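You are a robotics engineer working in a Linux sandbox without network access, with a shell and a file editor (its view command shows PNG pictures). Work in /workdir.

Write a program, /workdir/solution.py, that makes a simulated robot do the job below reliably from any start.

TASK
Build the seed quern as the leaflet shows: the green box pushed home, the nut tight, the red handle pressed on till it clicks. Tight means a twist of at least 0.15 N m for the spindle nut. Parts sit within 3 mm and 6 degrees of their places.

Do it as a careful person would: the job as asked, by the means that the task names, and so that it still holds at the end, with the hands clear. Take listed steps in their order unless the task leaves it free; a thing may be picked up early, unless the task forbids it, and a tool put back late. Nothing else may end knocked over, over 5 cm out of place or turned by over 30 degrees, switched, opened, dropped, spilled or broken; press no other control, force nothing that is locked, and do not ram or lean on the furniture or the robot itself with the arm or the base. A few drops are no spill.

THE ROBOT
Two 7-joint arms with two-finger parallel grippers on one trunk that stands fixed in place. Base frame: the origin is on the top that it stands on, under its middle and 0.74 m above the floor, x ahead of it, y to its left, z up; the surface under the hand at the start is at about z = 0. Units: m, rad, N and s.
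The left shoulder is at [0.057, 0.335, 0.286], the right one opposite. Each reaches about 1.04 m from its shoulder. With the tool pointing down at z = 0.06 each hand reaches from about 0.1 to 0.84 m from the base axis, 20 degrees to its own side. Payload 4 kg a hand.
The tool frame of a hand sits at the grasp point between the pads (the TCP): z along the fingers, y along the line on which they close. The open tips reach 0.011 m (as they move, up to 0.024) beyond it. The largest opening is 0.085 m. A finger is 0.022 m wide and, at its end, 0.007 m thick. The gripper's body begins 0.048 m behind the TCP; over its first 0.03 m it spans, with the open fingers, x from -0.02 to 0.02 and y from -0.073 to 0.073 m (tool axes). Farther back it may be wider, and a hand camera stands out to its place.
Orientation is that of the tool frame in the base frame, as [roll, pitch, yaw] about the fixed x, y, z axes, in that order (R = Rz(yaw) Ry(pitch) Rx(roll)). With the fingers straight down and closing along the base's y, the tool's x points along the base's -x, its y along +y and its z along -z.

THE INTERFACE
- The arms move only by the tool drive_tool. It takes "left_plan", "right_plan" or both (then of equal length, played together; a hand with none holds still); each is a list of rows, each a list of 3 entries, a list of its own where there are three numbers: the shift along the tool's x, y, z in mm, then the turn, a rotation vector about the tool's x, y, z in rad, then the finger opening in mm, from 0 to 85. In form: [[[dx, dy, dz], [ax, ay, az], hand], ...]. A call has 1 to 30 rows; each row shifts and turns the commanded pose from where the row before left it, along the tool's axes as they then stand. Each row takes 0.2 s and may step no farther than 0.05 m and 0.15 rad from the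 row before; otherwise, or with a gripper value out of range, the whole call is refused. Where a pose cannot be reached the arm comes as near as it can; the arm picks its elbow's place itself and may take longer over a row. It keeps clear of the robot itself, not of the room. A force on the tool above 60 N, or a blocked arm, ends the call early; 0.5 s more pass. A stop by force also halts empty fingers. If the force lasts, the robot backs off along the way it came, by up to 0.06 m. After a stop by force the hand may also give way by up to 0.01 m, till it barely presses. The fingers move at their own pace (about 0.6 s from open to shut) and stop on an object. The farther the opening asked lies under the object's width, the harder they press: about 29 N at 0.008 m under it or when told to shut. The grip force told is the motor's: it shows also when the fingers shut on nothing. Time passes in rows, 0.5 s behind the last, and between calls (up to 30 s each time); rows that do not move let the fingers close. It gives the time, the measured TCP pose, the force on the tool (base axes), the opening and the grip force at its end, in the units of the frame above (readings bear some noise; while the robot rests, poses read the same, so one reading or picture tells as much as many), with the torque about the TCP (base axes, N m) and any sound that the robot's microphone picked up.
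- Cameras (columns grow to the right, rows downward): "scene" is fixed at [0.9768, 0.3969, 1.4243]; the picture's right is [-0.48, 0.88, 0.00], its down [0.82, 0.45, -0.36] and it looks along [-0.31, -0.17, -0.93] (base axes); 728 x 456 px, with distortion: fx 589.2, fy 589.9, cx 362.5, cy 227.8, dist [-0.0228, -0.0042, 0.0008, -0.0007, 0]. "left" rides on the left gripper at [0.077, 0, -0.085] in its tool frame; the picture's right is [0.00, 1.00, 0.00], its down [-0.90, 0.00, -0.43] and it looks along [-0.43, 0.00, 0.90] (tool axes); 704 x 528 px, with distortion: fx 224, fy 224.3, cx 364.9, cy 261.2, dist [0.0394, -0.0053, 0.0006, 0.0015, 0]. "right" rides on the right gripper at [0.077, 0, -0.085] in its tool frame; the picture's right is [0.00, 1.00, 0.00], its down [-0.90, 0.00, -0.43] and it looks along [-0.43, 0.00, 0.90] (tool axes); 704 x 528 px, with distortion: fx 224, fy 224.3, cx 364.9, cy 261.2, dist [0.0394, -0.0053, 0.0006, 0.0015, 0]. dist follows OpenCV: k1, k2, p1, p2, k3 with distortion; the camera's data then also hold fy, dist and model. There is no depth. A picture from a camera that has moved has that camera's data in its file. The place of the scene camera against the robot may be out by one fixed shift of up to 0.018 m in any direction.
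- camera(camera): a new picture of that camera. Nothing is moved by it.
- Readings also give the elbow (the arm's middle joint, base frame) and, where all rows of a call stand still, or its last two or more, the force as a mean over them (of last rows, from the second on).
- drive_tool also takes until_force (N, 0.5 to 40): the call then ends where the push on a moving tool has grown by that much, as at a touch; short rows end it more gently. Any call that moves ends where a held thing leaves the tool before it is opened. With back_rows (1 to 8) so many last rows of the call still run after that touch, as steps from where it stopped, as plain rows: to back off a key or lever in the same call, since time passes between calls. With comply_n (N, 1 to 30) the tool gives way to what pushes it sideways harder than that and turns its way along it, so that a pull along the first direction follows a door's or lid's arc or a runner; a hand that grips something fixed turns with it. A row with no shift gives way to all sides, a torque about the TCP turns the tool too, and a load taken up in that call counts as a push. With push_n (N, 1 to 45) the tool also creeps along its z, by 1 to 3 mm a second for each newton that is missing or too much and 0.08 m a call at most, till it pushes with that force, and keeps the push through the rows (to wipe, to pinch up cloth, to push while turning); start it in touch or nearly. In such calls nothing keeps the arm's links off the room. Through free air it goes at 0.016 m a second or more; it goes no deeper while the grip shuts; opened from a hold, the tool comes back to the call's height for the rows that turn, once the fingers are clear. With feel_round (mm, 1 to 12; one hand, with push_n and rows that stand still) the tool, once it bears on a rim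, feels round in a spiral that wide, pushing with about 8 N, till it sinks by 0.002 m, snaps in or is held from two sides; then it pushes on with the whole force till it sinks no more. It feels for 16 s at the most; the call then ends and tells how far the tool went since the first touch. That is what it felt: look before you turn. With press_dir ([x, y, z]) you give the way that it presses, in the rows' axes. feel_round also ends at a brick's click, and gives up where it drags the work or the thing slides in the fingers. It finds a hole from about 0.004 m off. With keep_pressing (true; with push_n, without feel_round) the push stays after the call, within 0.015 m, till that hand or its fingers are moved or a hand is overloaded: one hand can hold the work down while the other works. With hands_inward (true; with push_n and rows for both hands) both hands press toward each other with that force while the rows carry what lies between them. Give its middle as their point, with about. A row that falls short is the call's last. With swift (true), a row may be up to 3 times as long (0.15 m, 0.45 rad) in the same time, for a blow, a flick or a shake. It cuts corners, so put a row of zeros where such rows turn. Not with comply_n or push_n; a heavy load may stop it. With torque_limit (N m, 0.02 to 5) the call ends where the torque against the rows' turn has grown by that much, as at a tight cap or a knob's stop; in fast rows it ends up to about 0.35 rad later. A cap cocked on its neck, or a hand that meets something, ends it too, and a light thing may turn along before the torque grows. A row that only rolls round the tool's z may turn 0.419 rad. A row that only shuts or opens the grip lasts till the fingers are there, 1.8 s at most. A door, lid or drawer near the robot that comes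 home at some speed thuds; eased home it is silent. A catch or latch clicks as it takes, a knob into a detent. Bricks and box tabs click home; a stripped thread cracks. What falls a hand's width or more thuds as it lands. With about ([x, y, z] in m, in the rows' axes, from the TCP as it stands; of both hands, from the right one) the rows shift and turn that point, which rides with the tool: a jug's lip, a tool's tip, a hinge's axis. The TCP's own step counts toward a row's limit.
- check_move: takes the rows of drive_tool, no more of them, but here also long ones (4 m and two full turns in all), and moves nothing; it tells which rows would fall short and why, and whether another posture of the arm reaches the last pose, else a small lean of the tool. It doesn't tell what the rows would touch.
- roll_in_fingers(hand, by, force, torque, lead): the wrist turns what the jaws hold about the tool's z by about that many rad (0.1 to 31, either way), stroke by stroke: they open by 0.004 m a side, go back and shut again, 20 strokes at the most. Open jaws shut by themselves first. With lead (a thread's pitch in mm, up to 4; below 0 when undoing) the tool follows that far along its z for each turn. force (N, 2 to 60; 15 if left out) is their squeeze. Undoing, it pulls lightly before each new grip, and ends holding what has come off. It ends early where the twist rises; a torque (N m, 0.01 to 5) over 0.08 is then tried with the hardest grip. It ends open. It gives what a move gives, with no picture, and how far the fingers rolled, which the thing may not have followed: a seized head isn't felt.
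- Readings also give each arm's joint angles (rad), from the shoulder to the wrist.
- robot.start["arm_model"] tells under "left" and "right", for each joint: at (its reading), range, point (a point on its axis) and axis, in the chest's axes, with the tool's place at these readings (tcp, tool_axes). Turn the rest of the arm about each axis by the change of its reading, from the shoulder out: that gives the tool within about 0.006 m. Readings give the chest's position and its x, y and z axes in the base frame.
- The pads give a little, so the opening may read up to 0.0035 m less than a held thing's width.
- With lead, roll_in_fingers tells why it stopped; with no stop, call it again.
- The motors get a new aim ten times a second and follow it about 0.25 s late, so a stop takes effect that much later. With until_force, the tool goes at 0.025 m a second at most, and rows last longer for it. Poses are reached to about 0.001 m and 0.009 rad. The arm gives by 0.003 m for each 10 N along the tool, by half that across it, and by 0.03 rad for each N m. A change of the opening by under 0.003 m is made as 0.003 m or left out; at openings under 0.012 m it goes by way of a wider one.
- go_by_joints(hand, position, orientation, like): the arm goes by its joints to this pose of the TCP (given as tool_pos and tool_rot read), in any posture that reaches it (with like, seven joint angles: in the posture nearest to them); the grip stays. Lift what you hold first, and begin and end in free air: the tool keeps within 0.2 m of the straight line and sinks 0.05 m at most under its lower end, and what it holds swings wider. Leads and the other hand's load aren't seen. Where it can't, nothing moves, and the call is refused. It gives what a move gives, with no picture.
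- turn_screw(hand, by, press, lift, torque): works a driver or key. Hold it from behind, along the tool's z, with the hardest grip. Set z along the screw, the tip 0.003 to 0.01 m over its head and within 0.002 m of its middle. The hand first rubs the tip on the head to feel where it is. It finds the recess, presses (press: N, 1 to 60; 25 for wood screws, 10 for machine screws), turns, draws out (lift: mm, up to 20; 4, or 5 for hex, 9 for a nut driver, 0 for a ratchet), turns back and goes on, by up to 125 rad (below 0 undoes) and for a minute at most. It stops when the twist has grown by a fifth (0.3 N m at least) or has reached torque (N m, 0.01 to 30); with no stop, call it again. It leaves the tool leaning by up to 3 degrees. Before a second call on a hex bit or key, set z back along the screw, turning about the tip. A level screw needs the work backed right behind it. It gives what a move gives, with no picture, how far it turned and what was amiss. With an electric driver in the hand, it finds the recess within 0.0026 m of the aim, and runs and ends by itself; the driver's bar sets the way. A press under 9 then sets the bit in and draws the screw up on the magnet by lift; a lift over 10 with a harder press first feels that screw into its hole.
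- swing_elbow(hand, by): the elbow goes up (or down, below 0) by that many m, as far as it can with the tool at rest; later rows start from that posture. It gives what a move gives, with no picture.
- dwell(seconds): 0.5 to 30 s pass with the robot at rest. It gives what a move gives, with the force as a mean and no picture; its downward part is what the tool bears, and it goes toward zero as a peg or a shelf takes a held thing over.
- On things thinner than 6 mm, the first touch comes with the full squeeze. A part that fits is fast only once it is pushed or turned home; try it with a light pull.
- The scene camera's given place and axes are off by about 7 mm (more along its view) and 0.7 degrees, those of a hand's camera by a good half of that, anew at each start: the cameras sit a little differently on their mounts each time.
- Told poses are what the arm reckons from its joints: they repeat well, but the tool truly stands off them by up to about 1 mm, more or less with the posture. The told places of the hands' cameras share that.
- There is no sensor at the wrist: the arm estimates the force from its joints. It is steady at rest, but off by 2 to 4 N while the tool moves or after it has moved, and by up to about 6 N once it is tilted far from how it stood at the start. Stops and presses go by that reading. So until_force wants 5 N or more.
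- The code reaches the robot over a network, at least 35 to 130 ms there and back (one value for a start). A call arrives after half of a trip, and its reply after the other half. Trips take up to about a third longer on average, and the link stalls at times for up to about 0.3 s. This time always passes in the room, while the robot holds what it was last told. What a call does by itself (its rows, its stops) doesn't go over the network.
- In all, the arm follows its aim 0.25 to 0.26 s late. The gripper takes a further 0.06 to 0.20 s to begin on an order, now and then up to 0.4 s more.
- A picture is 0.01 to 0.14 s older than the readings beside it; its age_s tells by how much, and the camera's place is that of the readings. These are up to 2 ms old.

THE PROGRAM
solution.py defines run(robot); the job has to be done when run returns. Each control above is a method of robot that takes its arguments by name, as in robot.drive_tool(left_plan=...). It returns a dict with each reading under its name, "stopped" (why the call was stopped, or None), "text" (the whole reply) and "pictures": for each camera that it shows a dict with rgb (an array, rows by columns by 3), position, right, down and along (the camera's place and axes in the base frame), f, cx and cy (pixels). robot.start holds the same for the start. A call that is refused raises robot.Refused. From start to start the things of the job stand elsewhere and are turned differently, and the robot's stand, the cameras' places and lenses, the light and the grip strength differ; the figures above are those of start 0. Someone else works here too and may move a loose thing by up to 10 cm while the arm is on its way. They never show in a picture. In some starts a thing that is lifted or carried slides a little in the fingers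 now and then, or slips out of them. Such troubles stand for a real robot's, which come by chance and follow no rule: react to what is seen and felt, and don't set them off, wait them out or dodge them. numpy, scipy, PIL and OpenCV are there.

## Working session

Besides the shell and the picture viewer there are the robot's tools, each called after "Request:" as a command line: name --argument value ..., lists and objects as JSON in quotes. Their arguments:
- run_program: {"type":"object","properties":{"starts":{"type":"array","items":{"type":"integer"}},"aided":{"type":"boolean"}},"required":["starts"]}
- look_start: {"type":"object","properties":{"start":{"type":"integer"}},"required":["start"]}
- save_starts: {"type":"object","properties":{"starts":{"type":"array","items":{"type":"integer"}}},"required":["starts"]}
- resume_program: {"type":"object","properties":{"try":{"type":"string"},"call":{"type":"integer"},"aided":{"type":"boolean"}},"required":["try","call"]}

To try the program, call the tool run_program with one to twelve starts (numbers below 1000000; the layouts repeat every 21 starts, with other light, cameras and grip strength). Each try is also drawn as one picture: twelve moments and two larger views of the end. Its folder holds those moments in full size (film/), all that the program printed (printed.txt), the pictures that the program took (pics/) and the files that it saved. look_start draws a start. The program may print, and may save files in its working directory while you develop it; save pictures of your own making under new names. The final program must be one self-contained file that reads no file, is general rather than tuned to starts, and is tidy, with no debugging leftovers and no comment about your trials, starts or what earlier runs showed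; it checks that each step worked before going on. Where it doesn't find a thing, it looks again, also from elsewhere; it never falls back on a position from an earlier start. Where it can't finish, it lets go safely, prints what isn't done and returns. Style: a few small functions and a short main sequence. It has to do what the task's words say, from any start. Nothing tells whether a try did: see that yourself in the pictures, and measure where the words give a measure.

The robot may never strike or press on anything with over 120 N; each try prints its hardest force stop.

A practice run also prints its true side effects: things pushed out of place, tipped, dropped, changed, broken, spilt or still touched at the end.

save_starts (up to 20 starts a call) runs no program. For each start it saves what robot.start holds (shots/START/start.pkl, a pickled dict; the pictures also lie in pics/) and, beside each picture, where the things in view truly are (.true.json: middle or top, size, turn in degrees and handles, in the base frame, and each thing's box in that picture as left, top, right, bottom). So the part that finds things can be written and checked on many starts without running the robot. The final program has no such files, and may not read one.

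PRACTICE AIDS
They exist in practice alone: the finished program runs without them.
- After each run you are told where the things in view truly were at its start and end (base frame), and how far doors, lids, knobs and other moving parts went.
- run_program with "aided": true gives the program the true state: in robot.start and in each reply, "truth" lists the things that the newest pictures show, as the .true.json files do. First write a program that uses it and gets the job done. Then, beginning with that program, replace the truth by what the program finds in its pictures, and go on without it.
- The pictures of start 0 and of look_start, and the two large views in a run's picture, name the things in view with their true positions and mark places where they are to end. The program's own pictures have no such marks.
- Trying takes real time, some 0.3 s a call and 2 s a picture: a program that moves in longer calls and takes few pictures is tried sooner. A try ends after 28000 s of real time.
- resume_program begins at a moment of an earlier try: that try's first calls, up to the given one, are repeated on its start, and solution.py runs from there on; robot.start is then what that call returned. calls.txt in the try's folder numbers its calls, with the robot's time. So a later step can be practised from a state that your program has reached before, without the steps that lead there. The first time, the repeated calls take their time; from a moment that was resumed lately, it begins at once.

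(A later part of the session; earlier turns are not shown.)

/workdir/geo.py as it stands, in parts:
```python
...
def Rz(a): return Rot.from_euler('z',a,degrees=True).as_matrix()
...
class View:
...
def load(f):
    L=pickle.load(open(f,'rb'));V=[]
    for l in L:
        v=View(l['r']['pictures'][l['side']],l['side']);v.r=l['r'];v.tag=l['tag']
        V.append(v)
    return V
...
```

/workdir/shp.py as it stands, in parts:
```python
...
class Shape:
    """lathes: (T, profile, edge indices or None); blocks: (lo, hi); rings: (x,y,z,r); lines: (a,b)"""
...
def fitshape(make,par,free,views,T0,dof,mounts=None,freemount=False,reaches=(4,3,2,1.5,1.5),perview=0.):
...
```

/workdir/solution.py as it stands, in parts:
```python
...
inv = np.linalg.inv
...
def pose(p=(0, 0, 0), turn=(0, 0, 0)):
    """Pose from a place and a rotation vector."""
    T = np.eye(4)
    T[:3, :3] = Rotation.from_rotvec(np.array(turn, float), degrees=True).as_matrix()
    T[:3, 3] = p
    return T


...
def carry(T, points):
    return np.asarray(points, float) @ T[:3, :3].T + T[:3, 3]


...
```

Request:
run_program --starts '[33,34,35,36,37,38,39,40,41]' --aided true

```text
start 33: the program ran to its end; ended at 36 s after 35 calls; force stops 0; side effects: none; picture: runs/009_start33/film.png
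truly, at the start (base frame, m): quern base middle [0.468, 0.052, 0.026], turned 46.0 degrees; pillar middle [0.595, -0.013, 0.045], turned -76.0 degrees; pillar middle [0.32, -0.341, 0.045], turned 81.0 degrees; pillar middle [0.284, -0.284, 0.045], turned 144.0 degrees; pillar middle [0.377, -0.123, 0.045], turned 130.0 degrees; meal scoop box middle [0.553, 0.193, 0.026], turned 46.0 degrees; quern deck middle [0.238, -0.083, 0.047], turned 41.0 degrees; bed stone middle [0.608, 0.338, 0.036], turned 62.0 degrees; runner stone middle [0.705, 0.223, 0.027], turned 44.0 degrees; hopper middle [0.798, 0.129, 0.031], turned -69.0 degrees; spindle nut middle [0.277, 0.062, 0.016], turned 41.0 degrees; turning handle middle [0.365, 0.107, 0.018], turned 36.0 degrees; seed quern leaflet middle [0.225, 0.254, 0.133], turned 48.0 degrees; seed quern parts board middle [0.482, 0.038, 0.011], turned 46.0 degrees
truly, at the end (base frame, m): quern base middle [0.468, 0.052, 0.026], turned 46.0 degrees; pillar middle [0.595, -0.013, 0.045], turned -76.0 degrees; pillar middle [0.32, -0.341, 0.045], turned 81.0 degrees; pillar middle [0.284, -0.284, 0.045], turned 144.0 degrees; pillar middle [0.377, -0.123, 0.045], turned 130.0 degrees; meal scoop box middle [0.553, 0.193, 0.026], turned 46.0 degrees; quern deck middle [0.238, -0.083, 0.047], turned 41.0 degrees; bed stone middle [0.608, 0.338, 0.036], turned 62.0 degrees; runner stone middle [0.705, 0.223, 0.027], turned 44.0 degrees; hopper middle [0.798, 0.129, 0.031], turned -69.0 degrees; spindle nut middle [0.277, 0.062, 0.016], turned 41.0 degrees; turning handle middle [0.365, 0.107, 0.018], turned 36.0 degrees; seed quern leaflet middle [0.225, 0.254, 0.133], turned 48.0 degrees; sponge middle [0.827, 0.594, 0.156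]
685]
right_tool_pos: [0.4896, -0.3121, 0.2875]
right_tool_rot: [3.139, 0.002, 2.18]
right_ft_force: [0.7, 0.2, 1.0]
right_moment: [-0.16, 0.18, 0.25]
right_finger_gap: 0.0853
right_grasp_force: 0.1
right_joint angles: [0.78, 1.136, 2.103, 1.578, -1.075, 2.046, -3.065]
right_elbow: [0.343, -0.071, 0.458]
right hand out of reach, approached as far as the arm can: row 1 (row 1: joint 6, 7 at its end (1 is at the shoulder); short by 0.019 m and 0.14 rad)
right joints allow a turn about the tool's z of: [0.0, -6.283]
chest position: [0.0001, -0.0001, 0.2859]
chest axes: [[1.0, 0.0, 0.0], [0.0, 1.0, 0.0], [0.0, 0.0, 1.0]]
calib right FAIL t: 32.8
left_tool_pos: [0.4504, 0.4005, 0.2999]
left_tool_rot: [-3.138, 0.0, -2.232]
left_ft_force: [1.2, -0.9, -0.3]
left_moment: [0.11, 0.1, 0.02]
left_finger_gap: 0.0853
left_grasp_force: 0.0
left_joint angles: [-0.81, 0.332, -0.85, 1.604, 0.253, 1.319, 2.157]
left_elbow: [0.146, 0.4311, 0.685]
right_tool_pos: [0.4881, -0.3117, 0.2866]
right_tool_rot: [3.131, 0.011, 2.17]
right_ft_force: [1.8, 0.9, 0.7]
right_moment: [-0.1, 0.34, -0.05]
right_finger_gap: 0.0853
right_grasp_force: 0.0
right_joint angles: [0.785, 1.148, 2.124, 1.597, -1.084, 2.049, -3.06]
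right_elbow: [0.3438, -0.0681, 0.454]
right hand out of reach, approached as far as the arm can: row 1 (row 1: joint 6, 7 at its end (1 is at the shoulder); short by 0.036 m and 0.122 rad)
right joints allow a turn about the tool's z of: [0.0, -6.283]
chest position: [0.0001, -0.0001, 0.2859]
chest axes: [[1.0, 0.0, 0.0], [0.0, 1.0, 0.0], [0.0, 0.0, 1.0]]
calib right FAIL t: 33.6
left_tool_pos: [0.4504, 0.4005, 0.2999]
left_tool_rot: [-3.138, 0.0, -2.232]
left_ft_force: [1.2, -1.0, -0.2]
left_moment: [0.13, 0.11, 0.03]
left_finger_gap: 0.0853
left_grasp_force: 0.1
left_joint angles: [-0.81, 0.332, -0.85, 1.604, 0.253, 1.319, 2.157]
left_elbow: [0.146, 0.4311, 0.685]
right_tool_pos: [0.4866, -0.2959, 0.2763]
right_tool_rot: [3.131, 0.01, 2.187]
right_ft_force: [0.8, -0.8, -0.3]
right_moment: [-0.18, 0.19, 0.03]
right_finger_gap: 0.0853
right_grasp_force: 0.1
right_joint angles: [0.824, 1.168, 2.122, 1.621, -1.096, 2.04, -3.067]
right_elbow: [0.3361, -0.0549, 0.446]
right hand out of reach, approached as far as the arm can: row 1 (row 1: joint 6, 7 at its end (1 is at the shoulder); short by 0.02 m and 0.0 rad)
right joints allow a turn about the tool's z of: [0.0, -6.283]
chest position: [0.0001, -0.0001, 0.2859]
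chest axes: [[1.0, 0.0, 0.0], [0.0, 1.0, 0.0], [0.0, 0.0, 1.0]]

start 34: the program ran to its end; ended at 52 s after 35 calls; force stops 0; side effects: none; picture: runs/009_start34/film.png
truly, at the start (base frame, m): quern base middle [0.49, -0.055, 0.026], turned 90.0 degrees; pillar middle [0.561, -0.436, 0.045], turned 76.0 degrees; pillar middle [0.355, -0.153, 0.045], turned -119.0 degrees; pillar middle [0.667, -0.176, 0.045], turned -123.0 degrees; pillar middle [0.583, -0.27, 0.045], turned 106.0 degrees; meal scoop box middle [0.453, 0.105, 0.026], turned 90.0 degrees; quern deck middle [0.409, -0.372, 0.047], turned 1.0 degrees; bed stone middle [0.371, 0.313, 0.036], turned 18.0 degrees; runner stone middle [0.554, 0.259, 0.027], turned -1.0 degrees; hopper middle [0.671, 0.03, 0.031], turned -22.0 degrees; spindle nut middle [0.622, -0.094, 0.016], turned -132.0 degrees; turning handle middle [0.377, 0.03, 0.018], turned -117.0 degrees; seed quern parts board middle [0.51, -0.055, 0.011], turned 90.0 degrees; seed quern leaflet middle [0.178, -0.023, 0.133], turned 83.0 degrees
truly, at the end (base frame, m): quern base middle [0.49, -0.055, 0.026], turned 90.0 degrees; pillar middle [0.561, -0.436, 0.045], turned 76.0 degrees; pillar middle [0.355, -0.153, 0.045], turned -119.0 degrees; pillar middle [0.667, -0.176, 0.045], turned -123.0 degrees; pillar middle [0.583, -0.27, 0.045], turned 106.0 degrees; meal scoop box middle [0.453, 0.105, 0.026], turned 90.0 degrees; quern deck middle [0.409, -0.372, 0.047], turned 1.0 degrees; bed stone middle [0.371, 0.313, 0.036], turned 18.0 degrees; runner stone middle [0.554, 0.259, 0.027], turned -1.0 degrees; hopper middle [0.671, 0.03, 0.031], turned -22.0 degrees; spindle nut middle [0.622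, -0.094, 0.016], turned -132.0 degrees; turning handle middle [0.377, 0.03, 0.018], turned -117.0 degrees; sponge middle [0.365, 0.605, 0.156]; coffee bean beaker middle [0.51, 0.7, 0.18], turned -90.0 degrees

start 35: the program ran to its end; ended at 51 s after 35 calls; force stops 0; side effects: none; picture: runs/009_start35/film.png
truly, at the start (base frame, m): quern base middle [0.486, 0.047, 0.026], turned 90.0 degrees; pillar middle [0.547, -0.172, 0.045], turned -67.0 degrees; pillar middle [0.381, -0.088, 0.045], turned 8.0 degrees; pillar middle [0.44, -0.146, 0.045], turned 137.0 degrees; pillar middle [0.657, -0.248, 0.045], turned -176.0 degrees; meal scoop box middle [0.45, 0.208, 0.026], turned 90.0 degrees; quern deck middle [0.491, -0.293, 0.047], turned 7.0 degrees; bed stone middle [0.404, 0.391, 0.036], turned -133.0 degrees; runner stone middle [0.567, 0.327, 0.027], turned 90.0 degrees; hopper middle [0.69, 0.229, 0.028], turned -25.0 degrees; spindle nut middle [0.671, 0.14, 0.016], turned 108.0 degrees; turning handle middle [0.652, 0.37, 0.018], turned 64.0 degrees; seed quern parts board middle [0.506, 0.047, 0.011], turned 90.0 degrees; seed quern leaflet middle [0.181, -0.02, 0.133], turned 93.0 degrees
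truly, at the end (base frame, m): quern base middle [0.486, 0.047, 0.026], turned 90.0 degrees; pillar middle [0.547, -0.172, 0.045], turned -67.0 degrees; pillar middle [0.381, -0.088, 0.045], turned 8.0 degrees; pillar middle [0.44, -0.146, 0.045], turned 137.0 degrees; pillar middle [0.657, -0.248, 0.045], turned -176.0 degrees; meal scoop box middle [0.45, 0.208, 0.026], turned 90.0 degrees; quern deck middle [0.491, -0.293, 0.047], turned 7.0 degrees; bed stone middle [0.404, 0.391, 0.036], turned -133.0 degrees; runner stone middle [0.567, 0.327, 0.027], turned 90.0 degrees; hopper middle [0.69, 0.229, 0.028], turned -25.0 degrees; spindle nut middle [0.671, 0.14, 0.016], turned 108.0 degrees; turning handle middle [0.652, 0.37, 0.018], turned 64.0 degrees; sponge middle [0.365, 0.705, 0.156]; coffee bean beaker middle [0.51, 0.8, 0.18], turned -90.0 degrees

start 36: the program ran to its end; ended at 52 s after 35 calls; force stops 0; side effects: none; picture: runs/009_start36/film.png
truly, at the start (base frame, m): quern base middle [0.484, 0.034, 0.026], turned 90.0 degrees; pillar middle [0.685, 0.216, 0.036], turned 175.0 degrees; pillar middle [0.666, -0.107, 0.045], turned 2.0 degrees; pillar middle [0.686, 0.062, 0.036], turned -94.0 degrees; pillar middle [0.669, -0.34, 0.045], turned -35.0 degrees; meal scoop box middle [0.447, 0.194, 0.026], turned 90.0 degrees; quern deck middle [0.45, -0.201, 0.047], turned 90.0 degrees; bed stone middle [0.417, 0.342, 0.036], turned -127.0 degrees; runner stone middle [0.592, 0.312, 0.027], turned -13.0 degrees; hopper middle [0.609, 0.199, 0.031], turned 90.0 degrees; spindle nut middle [0.533, -0.329, 0.016], turned 82.0 degrees; turning handle middle [0.625, 0.019, 0.018], turned -117.0 degrees; seed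 quern parts board middle [0.504, 0.034, 0.011], turned 90.0 degrees; seed quern leaflet middle [0.181, 0.054, 0.133], turned 95.0 degrees
truly, at the end (base frame, m): quern base middle [0.484, 0.034, 0.026], turned 90.0 degrees; pillar middle [0.685, 0.216, 0.036], turned 175.0 degrees; pillar middle [0.666, -0.107, 0.045], turned 2.0 degrees; pillar middle [0.686, 0.062, 0.036], turned -94.0 degrees; pillar middle [0.669, -0.34, 0.045], turned -35.0 degrees; meal scoop box middle [0.447, 0.194, 0.026], turned 90.0 degrees; quern deck middle [0.45, -0.201, 0.047], turned 90.0 degrees; bed stone middle [0.417, 0.342, 0.036], turned -127.0 degrees; runner stone middle [0.592, 0.312, 0.027], turned -13.0 degrees; hopper middle [0.609, 0.199, 0.031], turned 90.0 degrees; spindle nut middle [0.533, -0.329, 0.016], turned 82.0 degrees; turning handle middle [0.625, 0.019, 0.018], turned -117.0 degrees

start 37: the program ran to its end; ended at 51 s after 35 calls; force stops 0; side effects: none; picture: runs/009_start37/film.png
truly, at the start (base frame, m): quern base middle [0.49, -0.053, 0.026], turned 90.0 degrees; pillar middle [0.664, -0.234, 0.045], turned 112.0 degrees; pillar middle [0.686, -0.385, 0.036], turned 101.0 degrees; pillar middle [0.597, -0.462, 0.045], turned -48.0 degrees; pillar middle [0.402, -0.179, 0.045], turned 128.0 degrees; meal scoop box middle [0.455, 0.108, 0.026], turned 90.0 degrees; quern deck middle [0.459, -0.394, 0.047], turned 5.0 degrees; bed stone middle [0.409, 0.248, 0.036], turned 164.0 degrees; runner stone middle [0.565, 0.311, 0.027], turned 124.0 degrees; hopper middle [0.694, 0.066, 0.028], turned -66.0 degrees; spindle nut middle [0.626, -0.05, 0.016], turned 57.0 degrees; turning handle middle [0.664,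 0.201, 0.018], turned 102.0 degrees; seed quern parts board middle [0.51, -0.053, 0.011], turned 90.0 degrees; seed quern leaflet middle [0.191, 0.018, 0.133], turned 81.0 degrees
truly, at the end (base frame, m): quern base middle [0.49, -0.053, 0.026], turned 90.0 degrees; pillar middle [0.664, -0.234, 0.045], turned 112.0 degrees; pillar middle [0.686, -0.385, 0.036], turned 101.0 degrees; pillar middle [0.597, -0.462, 0.045], turned -48.0 degrees; pillar middle [0.402, -0.179, 0.045], turned 128.0 degrees; meal scoop box middle [0.455, 0.108, 0.026], turned 90.0 degrees; quern deck middle [0.459, -0.394, 0.047], turned 5.0 degrees; bed stone middle [0.409, 0.248, 0.036], turned 164.0 degrees; runner stone middle [0.565, 0.311, 0.027], turned 124.0 degrees; hopper middle [0.694, 0.066, 0.028], turned -66.0 degrees; spindle nut middle [0.626, -0.05, 0.016], turned 57.0 degrees; turning handle middle [0.664, 0.201, 0.018], turned 102.0 degrees

start 38: the program ran to its end; ended at 54 s after 35 calls; force stops 0; side effects: none; picture: runs/009_start38/film.png
truly, at the start (base frame, m): quern base middle [0.513, 0.018, 0.026], turned -91.0 degrees; pillar middle [0.57, -0.156, 0.045], turned 142.0 degrees; pillar middle [0.592, -0.215, 0.045], turned 75.0 degrees; pillar middle [0.685, -0.024, 0.036], turned -138.0 degrees; pillar middle [0.669, -0.412, 0.011], turned 4.0 degrees; meal scoop box middle [0.45, 0.212, 0.026], turned 90.0 degrees; quern deck middle [0.45, -0.234, 0.047], turned -98.0 degrees; bed stone middle [0.393, 0.355, 0.036], turned -148.0 degrees; runner stone middle [0.577, 0.42, 0.027], turned 39.0 degrees; hopper middle [0.599, 0.205, 0.031], turned 71.0 degrees; spindle nut middle [0.672, -0.069, 0.016], turned -173.0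 degrees; turning handle middle [0.364, 0.089, 0.018], turned 169.0 degrees; seed quern parts board middle [0.508, 0.052, 0.011], turned 90.0 degrees; seed quern leaflet middle [0.194, 0.039, 0.133], turned 86.0 degrees
truly, at the end (base frame, m): quern base middle [0.513, 0.018, 0.026], turned -91.0 degrees; pillar middle [0.57, -0.156, 0.045], turned 142.0 degrees; pillar middle [0.592, -0.215, 0.045], turned 75.0 degrees; pillar middle [0.685, -0.024, 0.036], turned -138.0 degrees; pillar middle [0.669, -0.412, 0.011], turned 4.0 degrees; meal scoop box middle [0.45, 0.212, 0.026], turned 90.0 degrees; quern deck middle [0.45, -0.234, 0.047], turned -98.0 degrees; bed stone middle [0.393, 0.355, 0.036], turned -148.0 degrees; runner stone middle [0.577, 0.42, 0.027], turned 39.0 degrees; hopper middle [0.599, 0.205, 0.031], turned 71.0 degrees; spindle nut middle [0.672, -0.069, 0.016], turned -173.0 degrees; turning handle middle [0.364, 0.089, 0.018], turned 169.0 degrees; sponge middle [0.365, 0.705, 0.156]; coffee bean beaker middle [0.51, 0.8, 0.18], turned -90.0 degrees

start 39: the program ran to its end; ended at 52 s after 35 calls; force stops 0; side effects: none; picture: runs/009_start39/film.png
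truly, at the start (base frame, m): quern base middle [0.44, 0.095, 0.026], turned 90.0 degrees; pillar middle [0.601, 0.054, 0.045], turned 22.0 degrees; pillar middle [0.637, -0.1, 0.036], turned -4.0 degrees; pillar middle [0.587, 0.103, 0.045], turned -104.0 degrees; pillar middle [0.542, -0.072, 0.045], turned 125.0 degrees; meal scoop box middle [0.376, 0.246, 0.026], turned 90.0 degrees; quern deck middle [0.392, -0.242, 0.047], turned 110.0 degrees; bed stone middle [0.337, 0.403, 0.036], turned 130.0 degrees; runner stone middle [0.544, 0.432, 0.027], turned -177.0 degrees; hopper middle [0.615, 0.272, 0.031], turned -139.0 degrees; spindle nut middle [0.317, 0.135, 0.016], turned 126.0 degrees; turning handle middle [0.617, 0.196, 0.018], turned -136.0 degrees; seed quern parts board middle [0.46, 0.095, 0.011], turned 90.0 degrees; seed quern leaflet middle [0.166, 0.015, 0.133], turned 89.0 degrees
truly, at the end (base frame, m): quern base middle [0.44, 0.095, 0.026], turned 90.0 degrees; pillar middle [0.601, 0.054, 0.045], turned 22.0 degrees; pillar middle [0.637, -0.1, 0.036], turned -4.0 degrees; pillar middle [0.587, 0.103, 0.045], turned -104.0 degrees; pillar middle [0.542, -0.072, 0.045], turned 125.0 degrees; meal scoop box middle [0.376, 0.246, 0.026], turned 90.0 degrees; quern deck middle [0.392, -0.242, 0.047], turned 110.0 degrees; bed stone middle [0.337, 0.403, 0.036], turned 130.0 degrees; runner stone middle [0.544, 0.432, 0.027], turned -177.0 degrees; hopper middle [0.615, 0.272, 0.031], turned -139.0 degrees; spindle nut middle [0.317, 0.135, 0.016], turned 126.0 degrees; turning handle middle [0.617, 0.196, 0.018], turned -136.0 degrees; sponge middle [0.315, 0.755, 0.156]; seed quern parts board middle [0.46, 0.095, 0.011], turned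 90.0 degrees

start 40: the program ran to its end; ended at 37 s after 35 calls; force stops 0; side effects: none; picture: runs/009_start40/film.png
truly, at the start (base frame, m): quern base middle [0.496, -0.051, 0.026], turned 89.0 degrees; pillar middle [0.69, -0.385, 0.036], turned -40.0 degrees; pillar middle [0.649, -0.457, 0.045], turned 66.0 degrees; pillar middle [0.394, -0.177, 0.045], turned 8.0 degrees; pillar middle [0.588, -0.247, 0.045], turned -56.0 degrees; meal scoop box middle [0.462, 0.11, 0.026], turned 89.0 degrees; quern deck middle [0.444, -0.38, 0.047], turned -109.0 degrees; bed stone middle [0.396, 0.269, 0.036], turned 12.0 degrees; runner stone middle [0.585, 0.316, 0.027], turned 113.0 degrees; hopper middle [0.655, 0.11, 0.031], turned -46.0 degrees; spindle nut middle [0.677, -0.139, 0.016], turned -59.0 degrees; turning handle middle [0.677, -0.052, 0.018], turned 48.0 degrees; seed quern parts board middle [0.516, -0.051, 0.011], turned 89.0 degrees; seed quern leaflet middle [0.196, -0.037, 0.133], turned 83.0 degrees
truly, at the end (base frame, m): quern base middle [0.496, -0.051, 0.026], turned 89.0 degrees; pillar middle [0.69, -0.385, 0.036], turned -40.0 degrees; pillar middle [0.649, -0.457, 0.045], turned 66.0 degrees; pillar middle [0.394, -0.177, 0.045], turned 8.0 degrees; pillar middle [0.588, -0.247, 0.045], turned -56.0 degrees; meal scoop box middle [0.462, 0.11, 0.026], turned 89.0 degrees; quern deck middle [0.444, -0.38, 0.047], turned -109.0 degrees; bed stone middle [0.396, 0.269, 0.036], turned 12.0 degrees; runner stone middle [0.585, 0.316, 0.027], turned 113.0 degrees; hopper middle [0.655, 0.11, 0.031], turned -46.0 degrees; spindle nut middle [0.677, -0.139, 0.016], turned -59.0 degrees; turning handle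 middle [0.677, -0.052, 0.018], turned 48.0 degrees; sponge middle [0.365, 0.605, 0.156]; coffee bean beaker middle [0.51, 0.7, 0.18], turned -90.0 degrees
t_tool_pos: [0.4901, -0.3122, 0.2884]
right_tool_rot: [3.14, 0.003, 2.184]
right_ft_force: [0.2, -0.7, 1.9]
right_moment: [0.36, -0.13, -0.15]
right_finger_gap: 0.0851
right_grasp_force: 0.0
right_joint angles: [0.782, 1.134, 2.103, 1.576, -1.075, 2.044, -3.063]
right_elbow: [0.343, -0.071, 0.4591]
right hand out of reach, approached as far as the arm can: row 1 (row 1: joint 6, 7 at its end (1 is at the shoulder); short by 0.014 m and 0.122 rad)
right joints allow a turn about the tool's z of: [0.0, -6.283]
chest position: [-0.0, 0.0001, 0.2859]
chest axes: [[1.0, 0.0, 0.0], [0.0, 1.0, 0.0], [0.0, 0.0, 1.0]]
calib right FAIL t: 34.2
left_tool_pos: [0.4504, 0.4002, 0.3001]
left_tool_rot: [-3.14, -0.002, -2.363]
left_ft_force: [0.0, -0.8, 0.4]
left_moment: [0.26, -0.06, 0.04]
left_finger_gap: 0.0851
left_grasp_force: 0.1
left_joint angles: [-0.586, 0.271, -0.525, 1.606, 0.138, 1.304, 2.403]
left_elbow: [0.1481, 0.3959, 0.692]
right_tool_pos: [0.4889, -0.3125, 0.2864]
right_tool_rot: [3.138, 0.003, 2.175]
right_ft_force: [-1.7, -1.6, 1.3]
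right_moment: [0.45, -0.21, -0.24]
right_finger_gap: 0.0851
right_grasp_force: 0.0
right_joint angles: [0.784, 1.138, 2.105, 1.585, -1.075, 2.042, -3.065]
right_elbow: [0.3431, -0.07, 0.458]
right hand out of reach, approached as far as the arm can: row 1 (row 1: joint 6, 7 at its end (1 is at the shoulder); short by 0.024 m and 0.122 rad)
right joints allow a turn about the tool's z of: [0.0, -6.283]
chest position: [-0.0, 0.0001, 0.2859]
chest axes: [[1.0, 0.0, 0.0], [0.0, 1.0, 0.0], [0.0, 0.0, 1.0]]
calib right FAIL t: 35.1
left_tool_pos: [0.4504, 0.4002, 0.3001]
left_tool_rot: [-3.14, -0.002, -2.363]
left_ft_force: [-0.1, -0.8, 0.5]
left_moment: [0.28, -0.06, 0.06]
left_finger_gap: 0.0851
left_grasp_force: 0.0
left_joint angles: [-0.586, 0.271, -0.525, 1.607, 0.138, 1.304, 2.403]
left_elbow: [0.1481, 0.3959, 0.692]
right_tool_pos: [0.4889, -0.3033, 0.2785]
right_tool_rot: [3.131, 0.005, 2.18]
right_ft_force: [0.7, -0.7, -2.2]
right_moment: [0.22, 0.17, -0.09]
right_finger_gap: 0.0851
right_grasp_force: 0.1
right_joint angles: [0.798, 1.166, 2.121, 1.607, -1.1, 2.051, -3.061]
right_elbow: [0.342, -0.062, 0.447]
right hand out of reach, approached as far as the arm can: row 1 (row 1: joint 6, 7 at its end (1 is at the shoulder); short by 0.025 m and 0.0 rad)
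right joints allow a turn about the tool's z of: [0.0, -6.283]
chest position: [-0.0, 0.0001, 0.2859]
chest axes: [[1.0, 0.0, 0.0], [0.0, 1.0, 0.0], [0.0, 0.0, 1.0]]

start 41: the program ran to its end; ended at 51 s after 35 calls; force stops 0; side effects: none; picture: runs/009_start41/film.png
truly, at the start (base frame, m): quern base middle [0.477, 0.035, 0.026], turned 92.0 degrees; pillar middle [0.608, -0.045, 0.02], turned -147.0 degrees; pillar middle [0.674, -0.312, 0.045], turned -31.0 degrees; pillar middle [0.569, -0.269, 0.02], turned -91.0 degrees; pillar middle [0.558, -0.359, 0.045], turned 12.0 degrees; meal scoop box middle [0.453, 0.205, 0.026], turned 90.0 degrees; quern deck middle [0.423, -0.273, 0.047], turned -173.0 degrees; bed stone middle [0.366, 0.377, 0.036], turned -7.0 degrees; runner stone middle [0.53, 0.38, 0.027], turned 31.0 degrees; hopper middle [0.629, 0.208, 0.031], turned 56.0 degrees; spindle nut middle [0.351, -0.019, 0.016], turned -94.0 degrees; turning handle middle [0.601, -0.144, 0.018], turned -179.0 degrees; seed quern leaflet middle [0.195, 0.034, 0.133], turned 89.0 degrees; seed quern parts board middle [0.51, 0.045, 0.011], turned 90.0 degrees
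truly, at the end (base frame, m): quern base middle [0.477, 0.035, 0.026], turned 92.0 degrees; pillar middle [0.608, -0.045, 0.02], turned -147.0 degrees; pillar middle [0.674, -0.312, 0.045], turned -31.0 degrees; pillar middle [0.569, -0.269, 0.02], turned -91.0 degrees; pillar middle [0.558, -0.359, 0.045], turned 12.0 degrees; meal scoop box middle [0.453, 0.205, 0.026], turned 90.0 degrees; quern deck middle [0.423, -0.273, 0.047], turned -173.0 degrees; bed stone middle [0.366, 0.377, 0.036], turned -7.0 degrees; runner stone middle [0.53, 0.38, 0.027], turned 31.0 degrees; hopper middle [0.629, 0.208, 0.031], turned 56.0 degrees; spindle nut middle [0.351, -0.019, 0.016], turned -94.0 degrees; turning handle middle [0.601, -0.144, 0.018], turned -179.0 degrees
```

```bash
cd /workdir; cat runs/00[789]*/printed.txt | cut -c1-200 | head -30; du -sh runs; df -h . | tail -1
```

```text
survey right FAIL t: 32.1
left_tool_pos: [0.4505, 0.4, 0.3001]
left_tool_rot: [-3.14, 0.0, -2.375]
left_ft_force: [2.1, 1.5, -2.0]
left_moment: [-0.22, 0.4, -0.14]
left_finger_gap: 0.0851
left_grasp_force: 0.0
left_joint angles: [-0.583, 0.267, -0.522, 1.609, 0.134, 1.3, 2.417]
left_elbow: [0.147, 0.395, 0.6929]
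right_tool_pos: [0.4922, -0.3125, 0.2893]
right_tool_rot: [3.14, 0.003, 2.187]
right_ft_force: [0.9, -0.1, -0.1]
right_moment: [-0.12, 0.25, 0.22]
right_finger_gap: 0.0851
right_grasp_force: 0.1
right_joint angles: [0.777, 1.134, 2.105, 1.567, -1.08, 2.047, -3.063]
right_elbow: [0.344, -0.0721, 0.458]
right hand out of reach, approached as far as the arm can: row 8 (row 8: joint 6, 7 at its end (1 is at the shoulder); short by 0.005 m and 0.087 rad)
right joints allow a turn about the tool's z of: [0.0, -6.283]
chest position: [-0.0002, -0.0, 0.2858]
chest axes: [[1.0, 0.0001, 0.0], [-0.0001, 1.0, 0.0], [0.0, 0.0, 1.0]]
survey right FAIL t: 33.1
left_tool_pos: [0.4506, 0.3999, 0.2999]
left_tool_rot: [-3.14, 0.0, -2.375]
left_ft_force: [2.2, 1.5, -2.0]
left_moment: [-0.22, 0.42, -0.14]
left_finger_gap: 0.0851
left_grasp_force: 0.1
left_joint angles: [-0.583, 0.267, -0.522, 1.609, 0.134, 1.3, 2.417]
left_elbow: [0.147, 0.3951, 0.6921]
759M	runs
/dev/vda        252G  2.4G   79G   3% /
```

```bash
cd /workdir
python3 - <<'E'
import pickle,numpy as np
for i in range(40):
    s=pickle.load(open(f'shots/{i}/start.pkl','rb'))
    l,r=np.array(s['left_joint angles']),np.array(s['right_joint angles'])
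    if l[6]<1.5 or r[6]<1.5 or abs(r[2])>1.3 or abs(l[2])>1.3 or abs(r[0])>1: print(i,l.round(1),r.round(1),s['right_tool_rot'])
E
cat > t4.py <<'E'
from shp import *
import glob,io,contextlib
def base(W=94.85,L=84.85,H=22,hx=75,hy=60,hr=6.45,ri=29.8,ro=36.9,rh=28,rf=-75,sy=76,sw=36.9,sh=32,sb=83.1):
    return Shape(blocks=[((-W,-L,0),(W,L,H)),((ri,rf,H),(ro,sy,rh)),((-ro,rf,H),(-ri,sy,rh)),((-sw,sy,H),(sw,sb,sh))],rings=[(a*hx,b*hy,H,hr) for a in(-1,1) for b in(-1,1)])
for n in (21,22,23,24,25,26):
  D=pickle.load(open(glob.glob(f'runs/*start{n}/survey.pkl')[0],'rb'));b=D['truth'][0]
  for side in('left','right'):
    for mode in('cam','tool'):
      vs=[]
      for l in D['log']:
        if l['side']!=side or (l['tag']!='calib' and l is not [k for k in D['log'] if k['side']==side][3]): continue
        v=View(l['pic'],side);X=inv(l['tool'])@v.told
        if mode=='tool': v.told[:3,3]=carry(l['tool'],np.array([77,0,-85.]))
        v.X=X;vs.append(v)
      T=pose((b['centre'][0]*1000,b['centre'][1]*1000,9),Rz(b['yaw']))
      with contextlib.redirect_stdout(io.StringIO()):
        p,T,m=fitshape(base,{},[],vs,T,[0,1,2,5],{side:np.eye(4)},True,(8,5,3,2,1.5))
        p,T,m=fitshape(base,{},[],vs,T,[0,1,2,5],m,True,(1.5,1.5),perview=5)
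      print(n,side[0],mode,'err',(T[:3,3]-[b['centre'][0]*1000,b['centre'][1]*1000,9]).round(1),'rms',np.array([v.extra[:3,3] for v in vs]).std(0).round(2),'mount',m[side][:3,3].round(1), ' '.join(str((v.X[:3,3]-[77,0,-85]).round(1)) for v in vs[1:]) if mode=='cam' else '')
E
python3 t4.py
```

```text
2 [ 0.3  0.4 -0.4  1.4  0.2  1.3  2.4] [-0.8  0.6 -1.5  1.6  0.6  1.5  2.4] [3.141, 0.002, 3.14]
3 [ 0.4  0.4 -0.3  1.1  0.1  1.6  2.4] [-0.7  0.5 -1.3  1.4  0.5  1.6  2.5] [-3.142, 0.004, 3.142]
4 [ 0.1  0.4 -0.6  1.4  0.2  1.4  2.4] [ 2.1 -0.5  1.3  1.7  0.5  1.6  2.3] [-3.141, 0.002, -3.141]
6 [ 0.4  0.4 -0.4  1.2  0.1  1.6  2.5] [ 0.5  0.5  1.   1.5 -0.5  1.4 -2.6] [3.141, 0.002, -3.141]
7 [ 0.3  0.6 -0.5  1.   0.3  1.6  2.5] [ 0.5  0.5  1.1  1.5 -0.4  1.5 -2.5] [-3.142, 0.002, -3.141]
8 [-0.1  0.2 -0.6  1.6  0.1  1.4  2.7] [-0.7  0.6 -1.3  1.5  0.6  1.5  2.5] [-3.141, 0.0, 3.14]
10 [ 0.4  0.4 -0.3  1.3  0.1  1.4  2.5] [ 0.6  0.5  1.1  1.4 -0.4  1.5 -2.7] [3.141, 0.0, 3.141]
13 [ 0.4  0.4 -0.3  1.2  0.1  1.6  2.5] [ 2.1 -0.7  1.3  1.7  0.7  1.6  2.4] [-3.14, 0.0, 3.142]
16 [ 0.5  0.4 -0.2  1.1  0.1  1.6  2.5] [ 0.5  0.4  1.1  1.7 -0.4  1.3 -2.5] [-3.141, 0.0, 3.14]
19 [ 0.3  0.6 -0.5  1.1  0.3  1.5  2.5] [-0.8  0.7 -1.5  1.6  0.7  1.5  2.4] [3.141, 0.0, 3.14]
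23 [ 0.4  0.4 -0.3  1.2  0.1  1.5  2.5] [-0.9  0.7 -1.6  1.7  0.7  1.5  2.3] [-3.141, 0.002, 3.138]
24 [ 0.1  0.4 -0.6  1.5  0.2  1.3  2.4] [-0.6  0.6 -1.3  1.6  0.6  1.4  2.4] [3.14, 0.002, 3.141]
25 [ 0.3  0.4 -0.4  1.4  0.1  1.4  2.5] [-0.7  0.5 -1.4  1.5  0.5  1.6  2.5] [-3.141, 0.0, 3.14]
27 [ 0.6  0.5 -0.2  1.   0.1  1.6  2.4] [ 0.5  0.3  0.9  1.7 -0.3  1.2 -2.7] [3.142, 0.0, -3.142]
28 [ 0.4  0.4 -0.4  1.4  0.2  1.3  2.4] [-0.8  0.7 -1.6  1.7  0.7  1.5  2.4] [3.142, 0.0, 3.142]
30 [ 0.4  0.2 -0.3  1.5  0.1  1.5  2.4] [-0.7  0.7 -1.4  1.6  0.7  1.5  2.3] [-3.142, 0.002, 3.14]
31 [ 0.2  0.4 -0.5  1.5  0.2  1.3  2.4] [ 2.1 -0.5  1.3  1.7  0.5  1.6  2.3] [3.141, -0.002, 3.141]
33 [-0.1  0.3 -0.7  1.5  0.2  1.4  2.5] [ 0.5  0.4  0.7  1.6 -0.3  1.2 -2.8] [3.141, 0.0, 3.141]
34 [ 0.4  0.5 -0.4  1.1  0.2  1.6  2.4] [-0.9  0.6 -1.6  1.6  0.6  1.5  2.4] [3.142, 0.0, -3.141]
37 [ 0.5  0.5 -0.2  1.1  0.1  1.6  2.5] [-0.9  0.6 -1.6  1.6  0.7  1.6  2.4] [3.142, 0.0, 3.14]
21 l cam err [ 0.7  0.7 -0.2] rms [0.05 0.05 0.05] mount [-2.9  0.2  0.1] [ 0.5 -0.6  0.6] [-0.7 -0.8  0.8] [-0.8  0.5  0.7]
21 l tool err [ 0.8 -0.2  0.7] rms [0.07 0.07 0.12] mount [-3.1  0.4  0. ] 
21 r cam err [ 0.7 -1.5  0.2] rms [0.15 0.16 0.26] mount [-2.9 -1.1 -0.1] [0.8 0.6 0. ] [-0.7  0.7  0.3] [-0.8 -0.5  0.3]
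21 r tool err [ 0.4 -0.6  0.7] rms [0.16 0.14 0.19] mount [-2.9 -1.  -0.4] 
22 l cam err [1.  0.2 5.1] rms [0.14 0.09 0.07] mount [-2.   1.8  2.1] [0.  0.6 0.2] [0.5 0.2 0.4] [-0.5 -0.7  0.7]
22 l tool err [0.4 0.5 3.5] rms [0.06 0.09 0.21] mount [-2.   1.1  4. ] 
22 r cam err [-0.9  0.7 -1.3] rms [0.28 0.38 0.18] mount [-3.  -2.7 -2.8] [-0.9  0.8  0.5] [-0.6 -0.4  0.4] [ 0.5 -0.7  0.1]
22 r tool err [ 0.   0.3 -1. ] rms [0.09 0.07 0.08] mount [-3.9 -3.3 -3. ] 
23 l cam err [-0.8  0.4 -1.7] rms [0.03 0.12 0.09] mount [ 3.6 -1.8 -3.8] [ 0.2 -1.   0.5] [-1.4 -0.4  0.4] [-0.6  1.3  0.4]
23 l tool err [-1.  -0.7 -2. ] rms [0.35 0.2  0.12] mount [ 2.5 -0.3 -2.3] 
23 r cam err [ 1.2 -1.   2.5] rms [0.05 0.11 0.06] mount [2.2 0.5 1.8] [ 1.4 -0.1 -0.5] [-0.   1.1 -0.2] [-1.3 -0.1 -0.2]
23 r tool err [ 0.3 -0.1  2.9] rms [0.09 0.22 0.11] mount [2.1 0.8 1.1] 
24 l cam err [-0.6 -0.2 -3.2] rms [0.1  0.13 0.08] mount [ 0.1 -3.4 -2.4] [-1.   0.1  0.8] [0.2 0.5 0.9] [ 0.4 -0.   0.8]
24 l tool err [-0.3  0.4 -1.2] rms [0.14 0.12 0.13] mount [ 0.1 -2.9 -3.5] 
24 r cam err [ 0.1  1.9 -5. ] rms [0.14 0.1  0.15] mount [-0.4 -0.2 -1.7] [-0.4 -0.5 -0.1] [ 0.5 -0.6 -0.2] [0.4 0.8 0.3]
24 r tool err [-0.1  1.  -3.5] rms [0.05 0.07 0.09] mount [-0.5  0.5 -3.1] 
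25 l cam err [-1.   0.6 -1.3] rms [0.1  0.12 0.25] mount [-0.4  2.  -0.9] [ 1.  -0.4  0.4] [-0.8 -1.   0.6] [-1.   0.7  0.5]
25 l tool err [-1.3 -0.5 -0.8] rms [0.16 0.19 0.24] mount [-0.2  2.1 -0.9] 
25 r cam err [-0.  -1.8  0.7] rms [0.06 0.07 0.07] mount [-2.1 -2.   1.3] [0.6 0.7 0.2] [-0.6  0.9  0.1] [-1.  -0.5  0. ]
25 r tool err [-0.1 -0.8  0.6] rms [0.07 0.07 0.02] mount [-1.8 -1.9  1.5] 
26 l cam err [-0.3 -0.8  1.5] rms [0.04 0.06 0.03] mount [-2.  -1.9  0. ] [-1.1  0.4  0.9] [0.1 1.2 0.7] [ 0.9 -0.4  0.6]
26 l tool err [0.1 0.3 1.9] rms [0.08 0.12 0.08] mount [-2.  -1.8  0.4] 
26 r cam err [ 0.3  1.3 -2. ] rms [0.12 0.13 0.04] mount [-0.9  4.1 -0.5] [-1.1 -0.8 -0.5] [ 0.7 -0.9  0. ] [0.6 0.8 0.1]
26 r tool err [ 0.2  0.1 -1.5] rms [0.11 0.13 0.17] mount [-0.8  4.5 -1. ] 
```

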